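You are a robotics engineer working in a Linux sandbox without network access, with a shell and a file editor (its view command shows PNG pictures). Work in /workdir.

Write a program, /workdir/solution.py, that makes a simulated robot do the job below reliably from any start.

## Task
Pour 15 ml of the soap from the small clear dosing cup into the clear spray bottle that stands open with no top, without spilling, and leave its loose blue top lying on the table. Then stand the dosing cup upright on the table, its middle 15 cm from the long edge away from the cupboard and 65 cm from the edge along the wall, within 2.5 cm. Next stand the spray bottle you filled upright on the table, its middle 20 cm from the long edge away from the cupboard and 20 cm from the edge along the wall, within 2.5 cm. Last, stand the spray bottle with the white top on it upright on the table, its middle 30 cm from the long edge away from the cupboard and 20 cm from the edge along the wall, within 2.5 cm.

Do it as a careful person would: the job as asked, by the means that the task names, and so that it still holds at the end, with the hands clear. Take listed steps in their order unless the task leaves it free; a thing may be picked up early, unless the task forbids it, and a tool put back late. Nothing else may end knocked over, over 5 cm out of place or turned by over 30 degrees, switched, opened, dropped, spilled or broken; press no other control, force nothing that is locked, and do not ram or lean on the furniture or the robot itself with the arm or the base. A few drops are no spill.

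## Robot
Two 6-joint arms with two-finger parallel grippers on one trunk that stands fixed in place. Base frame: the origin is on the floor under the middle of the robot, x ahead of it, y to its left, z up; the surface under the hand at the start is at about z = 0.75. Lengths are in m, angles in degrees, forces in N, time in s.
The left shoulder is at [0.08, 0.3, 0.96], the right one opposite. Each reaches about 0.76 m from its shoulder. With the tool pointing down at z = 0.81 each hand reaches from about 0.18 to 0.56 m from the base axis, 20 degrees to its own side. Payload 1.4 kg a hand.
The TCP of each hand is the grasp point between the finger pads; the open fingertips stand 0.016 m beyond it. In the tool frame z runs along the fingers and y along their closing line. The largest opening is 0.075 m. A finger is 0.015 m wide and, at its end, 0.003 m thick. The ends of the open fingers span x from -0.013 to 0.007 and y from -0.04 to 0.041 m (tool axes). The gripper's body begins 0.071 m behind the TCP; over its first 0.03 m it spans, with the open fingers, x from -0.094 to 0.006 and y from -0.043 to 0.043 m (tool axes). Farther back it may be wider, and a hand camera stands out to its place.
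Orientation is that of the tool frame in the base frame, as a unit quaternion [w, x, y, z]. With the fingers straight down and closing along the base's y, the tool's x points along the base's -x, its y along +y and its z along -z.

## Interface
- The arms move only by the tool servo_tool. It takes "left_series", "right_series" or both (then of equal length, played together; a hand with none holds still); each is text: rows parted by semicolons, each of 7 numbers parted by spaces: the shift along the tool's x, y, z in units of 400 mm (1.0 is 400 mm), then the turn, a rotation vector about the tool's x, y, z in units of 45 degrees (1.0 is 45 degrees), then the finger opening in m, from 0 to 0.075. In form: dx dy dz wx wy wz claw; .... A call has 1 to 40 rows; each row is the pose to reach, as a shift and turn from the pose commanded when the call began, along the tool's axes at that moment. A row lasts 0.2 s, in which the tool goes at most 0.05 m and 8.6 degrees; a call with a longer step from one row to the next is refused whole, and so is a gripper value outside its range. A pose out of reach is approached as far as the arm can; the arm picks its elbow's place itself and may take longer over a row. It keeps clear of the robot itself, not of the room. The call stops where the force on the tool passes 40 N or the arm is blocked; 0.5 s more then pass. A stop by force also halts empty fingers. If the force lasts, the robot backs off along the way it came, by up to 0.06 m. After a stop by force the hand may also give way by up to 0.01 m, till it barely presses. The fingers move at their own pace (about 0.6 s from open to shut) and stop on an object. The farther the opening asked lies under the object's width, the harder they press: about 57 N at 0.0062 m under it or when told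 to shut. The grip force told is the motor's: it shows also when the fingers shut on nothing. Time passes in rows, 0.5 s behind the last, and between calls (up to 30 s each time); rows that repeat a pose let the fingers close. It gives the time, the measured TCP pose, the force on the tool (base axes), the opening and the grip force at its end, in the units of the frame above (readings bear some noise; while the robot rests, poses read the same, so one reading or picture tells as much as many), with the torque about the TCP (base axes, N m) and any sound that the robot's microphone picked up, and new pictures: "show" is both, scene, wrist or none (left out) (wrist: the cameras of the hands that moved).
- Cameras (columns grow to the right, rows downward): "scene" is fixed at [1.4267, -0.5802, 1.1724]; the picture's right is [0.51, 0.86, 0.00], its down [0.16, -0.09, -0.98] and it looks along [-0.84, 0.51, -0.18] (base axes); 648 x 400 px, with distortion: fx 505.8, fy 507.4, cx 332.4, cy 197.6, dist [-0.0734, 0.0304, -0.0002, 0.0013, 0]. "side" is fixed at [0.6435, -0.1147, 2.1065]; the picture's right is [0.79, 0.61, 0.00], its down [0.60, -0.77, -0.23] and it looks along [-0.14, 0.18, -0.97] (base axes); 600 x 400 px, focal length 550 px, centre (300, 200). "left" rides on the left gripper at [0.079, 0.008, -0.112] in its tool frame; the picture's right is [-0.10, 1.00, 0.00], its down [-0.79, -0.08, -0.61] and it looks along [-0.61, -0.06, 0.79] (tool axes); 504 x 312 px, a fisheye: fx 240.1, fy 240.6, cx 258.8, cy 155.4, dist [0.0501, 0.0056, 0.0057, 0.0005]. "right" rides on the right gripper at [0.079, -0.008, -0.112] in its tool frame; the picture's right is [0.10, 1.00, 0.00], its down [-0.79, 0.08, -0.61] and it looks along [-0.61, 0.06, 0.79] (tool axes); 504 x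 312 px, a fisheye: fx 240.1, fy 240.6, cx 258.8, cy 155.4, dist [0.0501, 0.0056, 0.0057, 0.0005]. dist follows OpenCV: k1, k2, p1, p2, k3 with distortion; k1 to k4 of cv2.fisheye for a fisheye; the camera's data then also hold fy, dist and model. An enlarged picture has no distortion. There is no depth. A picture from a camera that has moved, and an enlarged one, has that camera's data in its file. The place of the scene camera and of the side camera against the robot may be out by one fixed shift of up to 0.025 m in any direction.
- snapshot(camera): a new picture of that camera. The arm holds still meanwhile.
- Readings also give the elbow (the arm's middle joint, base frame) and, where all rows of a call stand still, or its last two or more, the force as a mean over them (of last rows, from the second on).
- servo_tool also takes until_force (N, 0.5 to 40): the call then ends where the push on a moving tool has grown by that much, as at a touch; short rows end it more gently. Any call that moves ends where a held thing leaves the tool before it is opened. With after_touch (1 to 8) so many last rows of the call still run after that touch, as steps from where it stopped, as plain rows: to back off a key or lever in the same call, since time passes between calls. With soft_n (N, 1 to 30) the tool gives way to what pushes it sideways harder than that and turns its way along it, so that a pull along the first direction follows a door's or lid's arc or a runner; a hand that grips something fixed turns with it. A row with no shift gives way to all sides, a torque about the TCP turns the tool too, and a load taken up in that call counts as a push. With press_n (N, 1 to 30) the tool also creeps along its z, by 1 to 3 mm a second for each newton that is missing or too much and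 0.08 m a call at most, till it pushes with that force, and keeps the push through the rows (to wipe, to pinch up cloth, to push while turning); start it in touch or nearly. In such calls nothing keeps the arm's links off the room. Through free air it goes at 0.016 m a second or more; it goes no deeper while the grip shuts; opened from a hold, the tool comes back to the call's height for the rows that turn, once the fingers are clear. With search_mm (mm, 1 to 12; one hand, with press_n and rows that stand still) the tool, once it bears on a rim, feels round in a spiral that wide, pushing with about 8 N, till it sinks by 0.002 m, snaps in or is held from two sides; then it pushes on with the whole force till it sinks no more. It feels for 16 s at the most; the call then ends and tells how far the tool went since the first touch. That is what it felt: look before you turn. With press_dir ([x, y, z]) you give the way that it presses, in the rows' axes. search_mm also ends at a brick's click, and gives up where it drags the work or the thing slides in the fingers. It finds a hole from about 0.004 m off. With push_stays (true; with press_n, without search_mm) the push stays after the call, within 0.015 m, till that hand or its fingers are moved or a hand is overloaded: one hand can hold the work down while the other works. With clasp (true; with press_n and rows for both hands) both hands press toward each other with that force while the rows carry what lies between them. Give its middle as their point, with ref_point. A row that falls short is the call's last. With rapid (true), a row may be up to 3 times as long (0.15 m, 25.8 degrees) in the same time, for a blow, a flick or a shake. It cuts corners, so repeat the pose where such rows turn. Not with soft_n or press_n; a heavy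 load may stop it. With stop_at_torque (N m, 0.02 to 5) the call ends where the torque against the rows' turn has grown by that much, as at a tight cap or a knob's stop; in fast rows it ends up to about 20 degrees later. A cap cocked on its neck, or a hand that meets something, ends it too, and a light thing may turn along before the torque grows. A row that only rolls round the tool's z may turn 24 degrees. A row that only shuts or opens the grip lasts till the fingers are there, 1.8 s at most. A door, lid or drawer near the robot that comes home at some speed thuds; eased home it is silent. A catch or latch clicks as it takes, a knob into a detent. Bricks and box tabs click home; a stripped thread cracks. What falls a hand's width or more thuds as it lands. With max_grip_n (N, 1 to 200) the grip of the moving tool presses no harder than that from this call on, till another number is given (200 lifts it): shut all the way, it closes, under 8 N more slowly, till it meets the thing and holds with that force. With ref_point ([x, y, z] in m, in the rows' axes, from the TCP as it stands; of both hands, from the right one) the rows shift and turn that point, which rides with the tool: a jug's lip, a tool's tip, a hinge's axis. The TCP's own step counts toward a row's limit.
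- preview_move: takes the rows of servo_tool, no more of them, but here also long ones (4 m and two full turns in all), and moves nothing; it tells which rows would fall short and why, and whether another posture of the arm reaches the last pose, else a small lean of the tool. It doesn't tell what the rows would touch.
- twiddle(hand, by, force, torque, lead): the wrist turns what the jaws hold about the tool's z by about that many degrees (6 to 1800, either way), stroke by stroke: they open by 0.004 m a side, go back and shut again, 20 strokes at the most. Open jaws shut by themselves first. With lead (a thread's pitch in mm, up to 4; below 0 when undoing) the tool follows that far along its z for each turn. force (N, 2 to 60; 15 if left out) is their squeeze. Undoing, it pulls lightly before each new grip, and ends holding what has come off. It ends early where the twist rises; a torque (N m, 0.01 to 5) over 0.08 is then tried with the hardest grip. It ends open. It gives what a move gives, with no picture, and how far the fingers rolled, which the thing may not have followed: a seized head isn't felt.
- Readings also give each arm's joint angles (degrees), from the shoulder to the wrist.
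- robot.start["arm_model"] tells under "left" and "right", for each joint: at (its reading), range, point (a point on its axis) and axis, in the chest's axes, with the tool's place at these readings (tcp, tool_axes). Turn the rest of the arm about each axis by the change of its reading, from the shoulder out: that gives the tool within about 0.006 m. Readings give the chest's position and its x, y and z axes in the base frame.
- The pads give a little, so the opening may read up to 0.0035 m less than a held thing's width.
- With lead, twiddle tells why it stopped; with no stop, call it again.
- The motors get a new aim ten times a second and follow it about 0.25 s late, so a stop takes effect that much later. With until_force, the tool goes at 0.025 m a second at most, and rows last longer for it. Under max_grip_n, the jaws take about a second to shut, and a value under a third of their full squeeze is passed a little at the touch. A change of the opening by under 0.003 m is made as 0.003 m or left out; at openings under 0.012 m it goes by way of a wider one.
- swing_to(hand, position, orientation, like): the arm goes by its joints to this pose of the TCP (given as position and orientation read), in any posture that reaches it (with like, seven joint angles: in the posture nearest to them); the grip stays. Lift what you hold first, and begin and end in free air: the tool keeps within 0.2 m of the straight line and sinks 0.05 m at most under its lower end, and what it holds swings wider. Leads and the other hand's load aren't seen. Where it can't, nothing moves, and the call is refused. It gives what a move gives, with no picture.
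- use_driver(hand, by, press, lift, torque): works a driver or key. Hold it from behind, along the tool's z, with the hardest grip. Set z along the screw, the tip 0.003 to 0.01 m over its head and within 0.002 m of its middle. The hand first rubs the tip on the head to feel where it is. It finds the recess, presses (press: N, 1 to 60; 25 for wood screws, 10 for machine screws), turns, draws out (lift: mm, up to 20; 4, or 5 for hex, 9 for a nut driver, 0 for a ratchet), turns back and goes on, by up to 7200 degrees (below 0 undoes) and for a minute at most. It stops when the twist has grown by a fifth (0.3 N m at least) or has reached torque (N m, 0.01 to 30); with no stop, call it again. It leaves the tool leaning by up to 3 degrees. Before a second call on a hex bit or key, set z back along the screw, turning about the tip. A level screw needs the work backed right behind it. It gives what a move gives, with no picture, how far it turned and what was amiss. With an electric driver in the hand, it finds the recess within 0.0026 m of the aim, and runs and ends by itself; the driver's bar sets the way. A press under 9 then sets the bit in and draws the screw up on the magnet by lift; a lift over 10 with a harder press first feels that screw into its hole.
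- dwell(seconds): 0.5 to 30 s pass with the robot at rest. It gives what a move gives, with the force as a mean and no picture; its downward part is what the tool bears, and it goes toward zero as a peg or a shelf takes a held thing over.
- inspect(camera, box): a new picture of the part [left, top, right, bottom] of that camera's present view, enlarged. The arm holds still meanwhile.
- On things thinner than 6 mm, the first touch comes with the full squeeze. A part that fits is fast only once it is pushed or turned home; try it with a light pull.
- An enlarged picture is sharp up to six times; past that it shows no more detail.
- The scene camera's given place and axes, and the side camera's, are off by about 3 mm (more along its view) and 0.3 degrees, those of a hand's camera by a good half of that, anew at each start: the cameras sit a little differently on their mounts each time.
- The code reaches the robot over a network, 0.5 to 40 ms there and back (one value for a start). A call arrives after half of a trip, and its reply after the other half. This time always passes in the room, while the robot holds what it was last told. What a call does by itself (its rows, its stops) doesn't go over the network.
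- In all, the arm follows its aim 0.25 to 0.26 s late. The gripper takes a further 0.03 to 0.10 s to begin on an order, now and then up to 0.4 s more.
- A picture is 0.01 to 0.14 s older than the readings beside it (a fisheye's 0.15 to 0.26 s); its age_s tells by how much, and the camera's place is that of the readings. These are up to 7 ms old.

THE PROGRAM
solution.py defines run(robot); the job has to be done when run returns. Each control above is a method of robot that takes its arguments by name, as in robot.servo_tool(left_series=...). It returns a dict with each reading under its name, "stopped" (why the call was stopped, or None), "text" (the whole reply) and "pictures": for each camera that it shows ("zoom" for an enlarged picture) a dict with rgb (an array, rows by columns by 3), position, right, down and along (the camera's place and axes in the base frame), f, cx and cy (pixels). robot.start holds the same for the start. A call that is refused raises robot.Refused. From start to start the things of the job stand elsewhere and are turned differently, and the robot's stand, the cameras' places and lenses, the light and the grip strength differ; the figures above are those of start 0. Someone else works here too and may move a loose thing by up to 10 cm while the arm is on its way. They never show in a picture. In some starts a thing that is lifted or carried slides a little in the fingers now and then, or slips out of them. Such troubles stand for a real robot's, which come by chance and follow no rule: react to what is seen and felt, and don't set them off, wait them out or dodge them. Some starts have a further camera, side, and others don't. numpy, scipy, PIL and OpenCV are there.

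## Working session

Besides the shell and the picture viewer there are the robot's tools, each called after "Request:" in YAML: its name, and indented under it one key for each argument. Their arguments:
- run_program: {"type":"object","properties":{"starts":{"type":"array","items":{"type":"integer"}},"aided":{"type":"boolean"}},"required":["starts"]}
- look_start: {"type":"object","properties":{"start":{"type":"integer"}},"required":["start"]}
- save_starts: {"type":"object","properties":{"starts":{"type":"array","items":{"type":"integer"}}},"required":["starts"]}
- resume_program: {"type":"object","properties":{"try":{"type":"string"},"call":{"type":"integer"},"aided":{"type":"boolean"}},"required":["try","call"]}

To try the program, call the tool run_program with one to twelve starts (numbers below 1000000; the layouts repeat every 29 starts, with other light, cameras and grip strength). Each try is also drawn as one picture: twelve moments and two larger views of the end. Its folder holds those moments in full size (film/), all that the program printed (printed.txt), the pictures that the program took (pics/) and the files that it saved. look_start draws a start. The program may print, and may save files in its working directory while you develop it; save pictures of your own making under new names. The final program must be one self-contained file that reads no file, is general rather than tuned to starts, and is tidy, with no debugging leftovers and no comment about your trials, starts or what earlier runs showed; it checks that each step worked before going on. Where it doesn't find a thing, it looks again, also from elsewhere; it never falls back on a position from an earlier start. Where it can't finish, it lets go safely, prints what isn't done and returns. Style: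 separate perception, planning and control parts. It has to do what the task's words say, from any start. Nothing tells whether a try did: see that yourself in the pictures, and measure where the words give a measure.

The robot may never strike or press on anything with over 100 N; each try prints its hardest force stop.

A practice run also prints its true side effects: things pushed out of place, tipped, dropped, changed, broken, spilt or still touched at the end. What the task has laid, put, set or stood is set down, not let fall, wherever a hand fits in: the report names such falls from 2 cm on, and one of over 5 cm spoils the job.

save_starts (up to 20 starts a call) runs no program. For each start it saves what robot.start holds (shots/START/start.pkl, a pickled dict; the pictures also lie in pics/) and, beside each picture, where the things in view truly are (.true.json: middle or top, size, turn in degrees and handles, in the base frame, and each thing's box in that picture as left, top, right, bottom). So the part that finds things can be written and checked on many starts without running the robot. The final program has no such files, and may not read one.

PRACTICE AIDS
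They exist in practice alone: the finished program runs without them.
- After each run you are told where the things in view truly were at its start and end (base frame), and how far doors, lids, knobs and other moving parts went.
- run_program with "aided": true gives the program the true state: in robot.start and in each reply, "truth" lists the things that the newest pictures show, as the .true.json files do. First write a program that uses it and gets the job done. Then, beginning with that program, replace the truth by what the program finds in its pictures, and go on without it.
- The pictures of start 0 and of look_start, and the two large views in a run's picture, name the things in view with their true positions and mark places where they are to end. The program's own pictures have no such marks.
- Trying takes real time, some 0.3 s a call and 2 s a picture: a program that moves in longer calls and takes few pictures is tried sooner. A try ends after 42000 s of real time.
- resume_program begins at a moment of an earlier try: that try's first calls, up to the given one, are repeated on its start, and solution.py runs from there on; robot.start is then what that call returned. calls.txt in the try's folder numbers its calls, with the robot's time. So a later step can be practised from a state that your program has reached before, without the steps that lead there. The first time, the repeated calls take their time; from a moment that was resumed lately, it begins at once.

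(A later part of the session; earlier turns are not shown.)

```bash
cd /workdir && cp -r src dev/src_037
cat src/*.py | diff - solution.py && echo same; sed -n 1,520p solution.py
```

```text
same
"""Dose 15 ml of soap into the open spray bottle, then stand the cup and both bottles at their places.

Things are found by fitting their outlines to enlarged pictures. All places are given in the room
frame, which is the base frame as the fixed cameras see it; each arm learns from the pictures how its
readings relate to that frame. Lengths are in m, angles in radians and amounts in ml.
"""
import copy
import itertools
from collections import namedtuple

import cv2
import numpy as np
from scipy.spatial.distance import cdist
from scipy.spatial.transform import Rotation

DEG = np.pi / 180
UP = np.array([0.0, 0.0, 1.0])
TABLE_Z = 0.75


class Trouble(Exception):
    """A step did not work out, but may be tried again."""


# ---------------------------------------------------------------------------------------------------
# Geometry: poses are 4 x 4 matrices, alone or in stacks
# ---------------------------------------------------------------------------------------------------

def norm(v):
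    return np.linalg.norm(v, axis=-1)


def unit(v):
    return v / (norm(v)[..., None] + 1e-12)


def rot(vector):
    return Rotation.from_rotvec(np.reshape(vector, (-1, 3))).as_matrix().reshape(*np.shape(vector), 3)


def rotvec(R):
    return Rotation.from_matrix(R).as_rotvec()


def pose(place, R=np.eye(3)):
    T = np.zeros(np.broadcast_shapes(np.shape(place)[:-1], R.shape[:-2]) + (4, 4))
    T[..., :3, :3], T[..., :3, 3], T[..., 3, 3] = R, place, 1
    return T


def inv(T):
    return np.linalg.inv(T)


def apply(T, X):
    """Carry one point or an array of points by each pose."""
    X = np.asarray(X, float)
    moved = X @ np.swapaxes(T[..., :3, :3], -1, -2)
    return moved + (T[..., :3, 3] if X.ndim == 1 else T[..., None, :3, 3])


def turn_about(point, vector):
    R = rot(vector)
    return pose(point - R @ point, R)


def angle_about(axis, a, b):
    return np.arctan2(np.cross(a, b) @ axis, (a * b).sum(-1) - (a @ axis) * (b @ axis))


def direction(heading):
    return np.array([np.cos(heading), np.sin(heading), 0.0])


def heading_of(v):
    return np.arctan2(v[1], v[0])


def tilt_of(T):
    return np.arccos(np.clip(T[2, 2], -1, 1))


def table_grid(xs, ys):
    return np.stack(np.broadcast_arrays(xs[:, None], ys, TABLE_Z), -1)


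def raised(T, level):
    return pose(UP * max(level - T[2, 3], 0)) @ T


def scatter(shift, turn):
    """The covariance of a small motion: a shift and a turn, each alike in all directions."""
    return np.diag(np.repeat([shift, turn], 3) ** 2)


def align(A, B):
    """The motion with the least turn that lays a round thing's foot and axis at A onto those at B."""
    a, b = A[:3, 2], B[:3, 2]
    turn = unit(np.cross(a, b)) * np.arccos(np.clip(a @ b, -1, 1))
    return pose(B[:3, 3] - A[:3, 3]) @ turn_about(A[:3, 3], turn)


def blend(A, B, shares):
    """The poses at these shares of the straight way from A to B."""
    shift, turn = B[:3, 3] - A[:3, 3], rotvec(B[:3, :3] @ A[:3, :3].T)
    return pose(A[:3, 3] + np.outer(shares, shift), rot(np.outer(shares, turn)) @ A[:3, :3])


def between(A, B, step, turn, eased=False):
    """Poses on the straight way from A (left out) to B, no further apart than step and turn."""
    change = inv(A) @ B
    count = max(norm(change[:3, 3]) / step, norm(rotvec(change[:3, :3])) / turn, 1e-6) * (np.pi / 2 if eased else 1)
    shares = np.linspace(0, 1, int(np.ceil(count)) + 1)[1:]
    return blend(A, B, (1 - np.cos(np.pi * shares)) / 2 if eased else shares)


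def through(waypoints, step, turn, eased=False):
    return np.concatenate([between(A, B, step, turn, eased) for A, B in zip(waypoints, waypoints[1:])])


# ---------------------------------------------------------------------------------------------------
# Models of the things and of the robot
# ---------------------------------------------------------------------------------------------------

def revolve(profile):
    """Circles of 60 points about the z axis, one for each (radius, height)."""
    r, z = np.transpose(profile)[:, :, None]
    a = np.linspace(0, 2 * np.pi, 60, endpoint=False)
    return np.stack([r * np.cos(a), r * np.sin(a), z + 0 * a], -1)


def ring_normals(X, eye):
    """The normals of the edges that circles about the z axis show to the eye at these points."""
    return unit(np.cross(np.cross(UP, X), X - eye))


def arc(r, z, wide, high, start, stop):
    a = np.linspace(start, stop, 7) * DEG
    return list(zip(r + wide * np.cos(a), z + high * np.sin(a)))


class Shape:
    """A round vessel, given in mm: its outline, the circles that show as edges, and how it is held.

    A thick clear wall shows an edge at each of its faces, which lie so far outside the outline.
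    """

    def __init__(self, name, outline, rings, grip_height, grip_force, wall=0.8, floor=1.1, faces=(0,)):
        self.name, self.grip_force = name, grip_force
        self.grip_height, self.wall, self.floor = grip_height / 1000, wall / 1000, floor / 1000
        self.outline, self.rings, self.faces = (np.array(mm) / 1000 for mm in (outline, rings, faces))
        self.radius, self.height = self.outline.max(0)
        self.middle = UP * self.height / 2
        self.width = 2 * self.radius_at(self.grip_height)
        points, normals = [], []
        for a, b in zip(self.outline, self.outline[1:]):
            count = int(norm(b - a) / 0.002)
            for t in np.linspace(0, 1, count + 1) if count > 1 else [0.5]:
                points.append(a + t * (b - a))
                normals.append(unit(b - a)[::-1] * [1, -1])
        self.surface = np.concatenate([revolve(points), revolve(normals)], -1)

    def radius_at(self, z):
        return np.interp(z, self.outline[1:, 1], self.outline[1:, 0], 0, 0)

    def bore_at(self, z):
        return self.radius_at(np.maximum(z, self.floor)) - self.wall

    def volume_at(self, level):
        z = np.linspace(self.floor, max(level, self.floor), 200)
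        return 1e6 * np.pi * np.mean(self.bore_at(z) ** 2) * np.ptp(z)

    def hull(self, T, margin):
        """Points round the thing at T, a margin away from it."""
        r = self.radius + margin
        return apply(T, revolve([(r, -margin), (r, self.height + margin)])[:, ::5].reshape(-1, 3))

    def spheres(self, T):
        """Spheres (x, y, z, radius) that stand in for the thing at T."""
        z = np.linspace(0.018, self.height - 0.7 * self.radius_at(self.height), 9)
        return np.column_stack([apply(T, UP * z[:, None]), self.radius_at(z) + 0.001])

    def contour(self, T, eye):
        """Points on the edges that the thing at T shows to the eye, and the edges' normals."""
        eye = apply(inv(T), eye)
        surface = self.surface
        facing = (surface[..., 3:] * (eye - surface[..., :3])).sum(-1)
        parts = []
        for a, b, fa, fb in ((surface[:-1], surface[1:], facing[:-1], facing[1:]),
                             (surface, np.roll(surface, 1, 1), facing, np.roll(facing, 1, 1))):
            i = fa * fb < 0
            parts.append(a[i] + (b[i] - a[i]) * (fa[i] / (fa[i] - fb[i]))[:, None])
        edge = np.vstack(parts)
        ahead = edge[:, None, :3] + unit(eye - edge[:, None, :3]) * np.arange(0.004, 0.06, 0.004)[:, None]
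        depth = self.radius_at(ahead[..., 2]) - norm(ahead[..., :2])
        X, N = np.hsplit(edge[depth.max(1) < 0.0005], 2)
        parts = [np.hstack([X + offset * unit(N), N]) for offset in self.faces]
        rings = np.vstack([self.rings, self.outline[1]]) if eye[2] < 0 else self.rings
        for (r, _), ring in zip(rings, revolve(rings)):
            ring = ring[::2 if r < 0.012 else 1]
            parts.append(np.hstack([ring, ring_normals(ring, eye)]))
        edge = np.vstack(parts)
        return apply(T, edge[:, :3]), unit(edge[:, 3:]) @ T[:3, :3].T


CUP = Shape('dosing cup', [(0, 0), (19.3, 0), (24.7, 48)], [(24.6, 48)],
            grip_height=31, grip_force=7, wall=0.55, floor=0.8)
OPEN_BOTTLE = Shape('open spray bottle',
                    [(0, 0), *arc(16.5, 3.6, 3.6, 3.6, -90, 0), *arc(10.1, 81, 10, 9.7, 0, 90), (10.1, 105.5)],
                    [(9.8, 105.5), (7.5, 105.5), (16.6, 1.1), (10.2, 91.3)],
                    grip_height=54, grip_force=12, faces=(0.2, -0.6))
CAPPED_BOTTLE = Shape('spray bottle with the white top',
                      [(0, 0), *arc(13.1, 3.6, 3.6, 3.6, -90, 0), *arc(9.9, 66, 6.8, 9.3, 0, 70),
                       (12, 75), (12, 93), (10.3, 94), (10.1, 117.3)],
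                      [(10.1, 117.3)], grip_height=46, grip_force=12)
SHAPES = (CUP, OPEN_BOTTLE, CAPPED_BOTTLE)

DOSE = 15.0
MENISCUS = 0.002  # soap climbs a wall by so much
FILM = 1.2  # so much soap does not show in the level of a cup that has poured
GOALS = {CUP: (0.15, 0.65), OPEN_BOTTLE: (0.20, 0.20), CAPPED_BOTTLE: (0.30, 0.20)}  # from long edge, from wall

MAX_OPENING = 0.075
WRIST = np.array([-0.044, 0.0, -0.166])  # in the tool frame


class ArmModel:
    """Kinematics of an arm: a swing about the vertical, three parallel joints and a wrist of two."""

    def __init__(self, start, side):
        model = start['arm_model'][side]
        chest = pose(start['chest position'], np.transpose(start['chest axes']))
        turning = norm(np.array(model['axis'])) > 0
        self.rest = np.array(model['at'])[turning] * DEG
        self.low, self.high = np.array(model['range'])[turning].T * DEG
        self.points = apply(chest, np.array(model['point'])[turning])
        self.axes = unit(np.array(model['axis'])[turning] @ chest[:3, :3].T)
        self.rest_tool = chest @ pose(model['tcp'], rot(rotvec(np.transpose(model['tool_axes']))))
        self.wrist = self.points[5] + self.axes[5] * ((self.points[4] - self.points[5]) @ self.axes[5])
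        self.inward = -np.sign(self.points[0, 1])

    def turn(self, joint, angle):
        return turn_about(self.points[joint], np.multiply.outer(angle, self.axes[joint]))

    def tool(self, q):
        T = self.rest_tool
        for joint in reversed(range(6)):
            T = self.turn(joint, q[..., joint] - self.rest[joint]) @ T
        return T

    def spheres(self, q):
        """Spheres along the links."""
        T, points = np.eye(4), []
        for joint in range(4):
            points.append(apply(T, self.points[joint]))
            T = T @ self.turn(joint, q[joint] - self.rest[joint])
        centres = np.linspace(points, [*points[1:], apply(T, self.wrist)], 8).reshape(-1, 3)
        return np.column_stack([centres, np.full(len(centres), 0.038)])

    def joints(self, T):
        """Joint angles for tool poses, with the elbow up; not a number where out of reach."""
        P, A, n = self.points, self.axes, self.axes[1]
        M = T @ inv(self.rest_tool)
        swing = angle_about(A[0], self.wrist - P[0], apply(M, self.wrist) - P[0])
        M = self.turn(0, -swing) @ M
        pointing = M[..., :3, :3] @ A[5]
        yaw = np.sign(n @ np.cross(A[4], A[5])) * (np.arcsin(np.clip(pointing @ n, -1, 1)) - np.arcsin(A[5] @ n))
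        yawed = self.turn(4, yaw)[..., :3, :3]
        pitch = angle_about(n, yawed @ A[5], pointing)
        pitched = self.turn(3, pitch)[..., :3, :3]
        roll = angle_about(A[5], A[4], inv(pitched @ yawed) @ M[..., :3, :3] @ A[4])
        span = apply(M, self.wrist) - pitched @ (self.wrist - P[3]) - P[1]
        upper, fore = P[2] - P[1], P[3] - P[2]
        bend = (norm(span) ** 2 - upper @ upper - fore @ fore) / (2 * norm(upper) * norm(fore))
        elbow = np.arccos(np.clip(bend, -1, 1)) - angle_about(n, upper, fore)
        shoulder = angle_about(n, upper + self.turn(2, elbow)[..., :3, :3] @ fore, span)
        q = self.rest + np.stack([swing, shoulder, elbow, pitch - shoulder - elbow, yaw, roll], -1)
        return np.where(np.abs(bend)[..., None] <= 1, q, np.nan)


def hand_spheres(opening):
    """Spheres in the tool frame that cover fingers, body, camera and wrist."""
    fingers = [(x, side * (opening / 2 + y), z, r) for side in (-1, 1) for x, y, z, r in (
        (0, 0.001, 0.011, 0.007), (0.001, 0.003, -0.003, 0.007), (0, 0.007, -0.018, 0.009),
        (0, 0.012, -0.035, 0.01), (0, 0.018, -0.052, 0.011), (0, 0.022, -0.07, 0.012),
        (-0.016, 0.001, -0.006, 0.006), (-0.028, 0.001, -0.021, 0.006), (-0.044, 0.002, -0.036, 0.007),
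        (-0.064, 0.002, -0.05, 0.008), (-0.084, 0.002, -0.061, 0.009), (-0.014, 0.004, -0.02, 0.008),
        (-0.022, 0.006, -0.037, 0.011), (-0.042, 0.004, -0.054, 0.012), (-0.018, 0.01, -0.057, 0.012))]
    body = [(x, y, -0.086, 0.017) for x in (-0.079, -0.056, -0.032, -0.009) for y in (-0.034, -0.012, 0.012, 0.034)]
    body += [(0.001, y, -0.076, 0.009) for y in np.linspace(-0.032, 0.032, 9)]
    camera = [(0.077, 0, -0.118, 0.022), (0.04, 0, -0.125, 0.012), (0.01, 0, -0.13, 0.012)]
    return np.array(fingers + body + camera + [(-0.044, 0, -0.12, 0.035), (*WRIST, 0.055)])


def carried(T, spheres):
    return np.column_stack([apply(T, spheres[:, :3]), spheres[:, 3]])


# ---------------------------------------------------------------------------------------------------
# Perception
# ---------------------------------------------------------------------------------------------------

SEARCH_AREA = table_grid(0.18 + 0.003 * np.arange(256), -0.55 + 0.003 * np.arange(352))
SEEN, RECOGNISED, CERTAIN = 0.55, 0.65, 0.8  # share of a thing's edges that show
SOAP, WOOD = (-1, 2, -1), (1, 0, -1)  # mixes of red, green and blue in which these stand out
DRIFT = 0.002  # a thing that is no farther off than this needs no search
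NO_BLINDS = np.empty((0, 4))

Fit = namedtuple('Fit', 'pose score doubt view')


def camera_pose(picture):
    axes = np.column_stack([picture[k] for k in ('right', 'down', 'along')])
    return pose(picture['position'], rot(rotvec(axes)))


def in_sight(X, eye, blinds):
    """Which of the points no sphere hides from the eye."""
    centres = blinds[:, :3] - eye
    along = unit(X - eye) @ centres.T
    nearest = np.clip(along, 0, norm(X - eye)[:, None])
    hidden = norm(centres) ** 2 + nearest * (nearest - 2 * along) < blinds[:, 3] ** 2
    return ~hidden[:, norm(centres) > 0.05].any(1)


class View:
    """An undistorted picture, its camera's pose in the room, and spheres that block the sight."""

    def __init__(self, picture, T, blinds=NO_BLINDS):
        self.rgb = np.ascontiguousarray(picture['rgb'], np.uint8)
        self.f, self.centre = picture['f'], np.array([picture['cx'], picture['cy']])
        self.eye, self.axes, self.blinds = T[:3, 3], T[:3, :3], blinds
        self.fields, self.tints = {}, {}

    def project(self, X):
        d = (X - self.eye) @ self.axes
        return self.centre + self.f * d[..., :2] / np.maximum(d[..., 2:], 1e-3)

    def shows(self, X):
        pixels = self.project(X)
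        return ((pixels > 1) & (pixels < np.array(self.rgb.shape[1::-1]) - 2)).all(-1)

    def visible(self, X):
        return in_sight(X, self.eye, self.blinds) & self.shows(X)

    def contour(self, shape, T):
        """The part of a thing's contour that is not hidden."""
        X, N = shape.contour(T, self.eye)
        free = self.visible(X)
        return (X[free], N[free]) if free.mean() > 0.2 else (X, N)

    def pixel_size(self, point):
        return max((point - self.eye) @ self.axes[:, 2] / self.f, 1e-4)

    def sample(self, image, X):
        return cv2.remap(image, self.project(X).astype(np.float32), None, cv2.INTER_LINEAR)

    def tint(self, mix):
        """A mix of the colour channels that does not depend on the brightness."""
        if mix not in self.tints:
            rgb = cv2.GaussianBlur(np.float32(self.rgb), (0, 0), 1)
            self.tints[mix] = rgb @ np.float32(mix) / (rgb.sum(2) + 10)
        return self.tints[mix]

    def edges(self, point):
        """Sharp edges as vectors of doubled angle, up to 1 long, at a scale that suits the point."""
        sigma = round(2 * max(1.0, 0.0003 / self.pixel_size(point))) / 2
        if sigma not in self.fields:
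            field = np.zeros(self.rgb.shape[:2], np.complex64)
            for channel in cv2.split(self.rgb):
                image = cv2.GaussianBlur(np.sqrt(np.float32(channel) + 8), (0, 0), 0.9 * sigma)
                field += (cv2.Sobel(image, -1, 1, 0) + 1j * cv2.Sobel(image, -1, 0, 1)) ** 2
            size = np.sqrt(np.abs(field)) + 1e-4
            around = cv2.GaussianBlur(size, (0, 0), 4 * sigma)
            grain = float(np.percentile(size[::3, ::3], 40))
            field *= np.tanh(np.maximum(size - 0.8 * around, 0) / (around + 1.5 * grain)) / size ** 2
            self.fields[sigma] = np.dstack([field.real, field.imag])
        return self.fields[sigma]

    def edge_directions(self, X, N):
        t = unit(self.project(X + 1e-3 * np.cross(N, X - self.eye)) - self.project(X))
        return np.stack([t[:, 1] ** 2 - t[:, 0] ** 2, -2 * t[:, 0] * t[:, 1]], -1)

    def edge_match(self, X, N, offsets):
        """How well the picture shows each edge point, at each offset along its normal."""
        field = self.sample(self.edges(X.mean(0)), X[:, None] + N[:, None] * offsets[:, None])
        cosine = (unit(field) * self.edge_directions(X, N)[:, None]).sum(2)
        return norm(field) * np.maximum(cosine, 0) ** 4


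def scan(view, contour, shifts, blur):
    """How well a contour matches the picture's edges at each shift."""
    X, N = (a[::2] for a in contour)
    middle = X.mean(0)
    field = cv2.GaussianBlur(view.edges(middle), (0, 0), max(blur / view.pixel_size(middle), 0.3))
    seen = view.sample(field, X + shifts.reshape(-1, 1, 3))
    return np.einsum('spk,pk->s', seen, view.edge_directions(X, N)).reshape(shifts.shape[:-1]) / len(X)


def peaks(score, size):
    return zip(*np.nonzero((score == cv2.dilate(score, np.ones((size, size)))) & (score > 0)))


def share_shown(support):
    return np.minimum(support / 0.4, 1).mean()


def refine(view, shape, T, reach, lean):
    """Draw the pose onto the edges within reach; the thing's axis is expected to turn by no more than lean.

    The score is the share of the edges that show, lowered if most of the thing is hidden. The doubt is the
    covariance of a shift and of a turn about the thing's middle.
    """
    axis = T[:3, 2]
    for width in np.geomspace(reach, 0.0004, 12):
        middle = apply(T, shape.middle)
        width = max(width, view.pixel_size(middle))
        offsets = np.linspace(-2.5, 2.5, 31) * width
        X, N = view.contour(shape, T)
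        likely = view.edge_match(X, N, offsets) ** 3 * np.exp(-0.5 * (offsets / width) ** 2) + 1e-9
        support = likely.max(1) ** (1 / 3)
        weight = (support / (4 * width)) ** 2
        A = np.hstack([N, np.cross(X - middle, N)])
        evidence = A.T @ (A * weight[:, None])
        pull = 1.3 * A.T @ (weight * (likely @ offsets) / likely.sum(1))
        pull[3:] += np.cross(T[:3, 2], axis) / lean ** 2
        step = np.linalg.solve(evidence + inv(scatter(0.03, lean)), pull)
        T = pose(step[:3]) @ turn_about(middle, step[3:]) @ T
    depth = np.r_[0.015 * (middle - view.eye), 0, 0, 0]
    doubt = inv(evidence + np.eye(6)) + np.outer(depth, depth) + scatter(0.0003, 0.8 * DEG)
    visible = view.visible(shape.contour(T, view.eye)[0]).mean()
    return Fit(T, share_shown(support) * min(2 * visible, 1), doubt, view)


def shore_shown(view, T):
    """The share that shows of the best level line round the wall of a cup at T."""
    shores = revolve([(CUP.bore_at(level), level) for level in np.arange(0.006, 0.04, 0.001)])
    X = shores.reshape(-1, 3)
    N = ring_normals(X, apply(inv(T), view.eye)) @ T[:3, :3].T
    support = view.edge_match(apply(T, X), N, np.linspace(-0.0006, 0.0006, 7)).max(1)
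    return max(map(share_shown, support.reshape(len(shores), -1)))


def judged_by_soap(found):
    """The fit of an upright cup, rated down if its foot lacks soap and, from close by, up for the soap's shore.

    Against the light the clear rim hardly shows, and the soap with its shadow looks like a cup.
    """
    T, score, _, view = found
    if norm(T[:3, 3] - view.eye) < 0.36:
        score = max(score, (score + shore_shown(view, T)) / 2)
    green = np.median(view.sample(view.tint(SOAP), apply(T, revolve([(0.014, 0.002)]))))
    return found._replace(score=score - np.interp(green, [0.015, 0.045], [0.25, 0]))


def best_fit(view, shape, guesses, shifts, lean, likely=0.06):
    """Try each guess at a pose with each shift of a grid, and refine the first guess and the best matches.

    The farther a fit lies from the first guess, measured by the likely distance, the better it has to be.
    """
    starts = [(np.inf, guesses[0])]
    for T in guesses:
        score = scan(view, view.contour(shape, T), shifts, 0.0008)
        starts += [(score[i], pose(shifts[i]) @ T) for i in peaks(score, 5)]
    starts.sort(key=lambda start: -start[0])
    fits = [refine(view, shape, T, DRIFT, lean) for _, T in starts[:7]]
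    if shape is CUP and tilt_of(guesses[0]) < 10 * DEG:
        fits = [judged_by_soap(found) for found in fits]

    def merit(found):
        shift, turn = norm(discrepancy(shape, guesses[0], found).reshape(2, 3))
        return found.score + 0.05 * (found is fits[0]) - 0.1 * (shift ** 2 + (turn / 8) ** 2) / likely ** 2

    return max(fits, key=merit)


def shift_grid(a, b, reach):
    steps = np.arange(-reach, reach + 1e-6, 0.0015)
    return steps[:, None, None] * a + steps[:, None] * b


def fit(view, shape, expected, reach, lean):
    """The thing's best pose within reach of the expected one."""
    if reach <= DRIFT:
        return refine(view, shape, expected, reach, lean)
    middle = apply(expected, shape.middle)
    ray, layer = unit(middle - view.eye), 0.05 * norm(middle - view.eye)
    across, layers = unit(np.cross(ray, view.axes[:, 1])), int(min(reach, 0.04) / layer)
    guesses = [pose(ray * depth * layer) @ turn_about(middle, ray * roll * lean) @ expected
               for roll in ((0, -1.5, 1.5) if lean > DEG else (0,))
               for depth in sorted(range(-layers, layers + 1), key=abs)]
    shifts = shift_grid(across, np.cross(ray, across), reach)
    return best_fit(view, shape, guesses, shifts, lean, min(0.8 * reach + 0.4 * layer, 0.06))


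def fit_held(view, shape, before, hand):
    """The fit of a held thing: where it was, unless it fits clearly better turned or slid, a little or far down."""
    near = refine(view, shape, before, 0.0007, DEG)
    if near.score > CERTAIN:
        return near
    jaws, axis = hand[:3, 1], before[:3, 2]
    guesses = [turn_about(hand[:3, 3], jaws * turn * DEG) @ before for turn in sorted(range(-18, 19, 3), key=abs)]
    shifts = shift_grid(axis, np.cross(jaws, axis), 0.018)
    fits = [best_fit(view, shape, [T @ pose(-UP * slide) for T in guesses], shifts, DEG)
            for slide in (0, 0.026) if slide < shape.height - shape.grip_height]
    far = max(fits, key=lambda found: found.score)
    return far if far.score > near.score + 0.12 else near


def likely_places(view, shape):
    """Places on the table where the picture may show the thing standing, the likeliest first."""
    cell, score = 32, np.zeros(SEARCH_AREA.shape[:2])
    for i, j in itertools.product(*(range(0, n, cell) for n in score.shape)):
        part = SEARCH_AREA[i:i + cell, j:j + cell]
        if view.shows(part + shape.middle).any():
            centre = part.mean((0, 1))
            score[i:i + cell, j:j + cell] = scan(view, shape.contour(pose(centre), view.eye), part - centre, 0.001)
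    return [SEARCH_AREA[i] for i in sorted(peaks(score, 15), key=lambda i: -score[i])[:8]]
```

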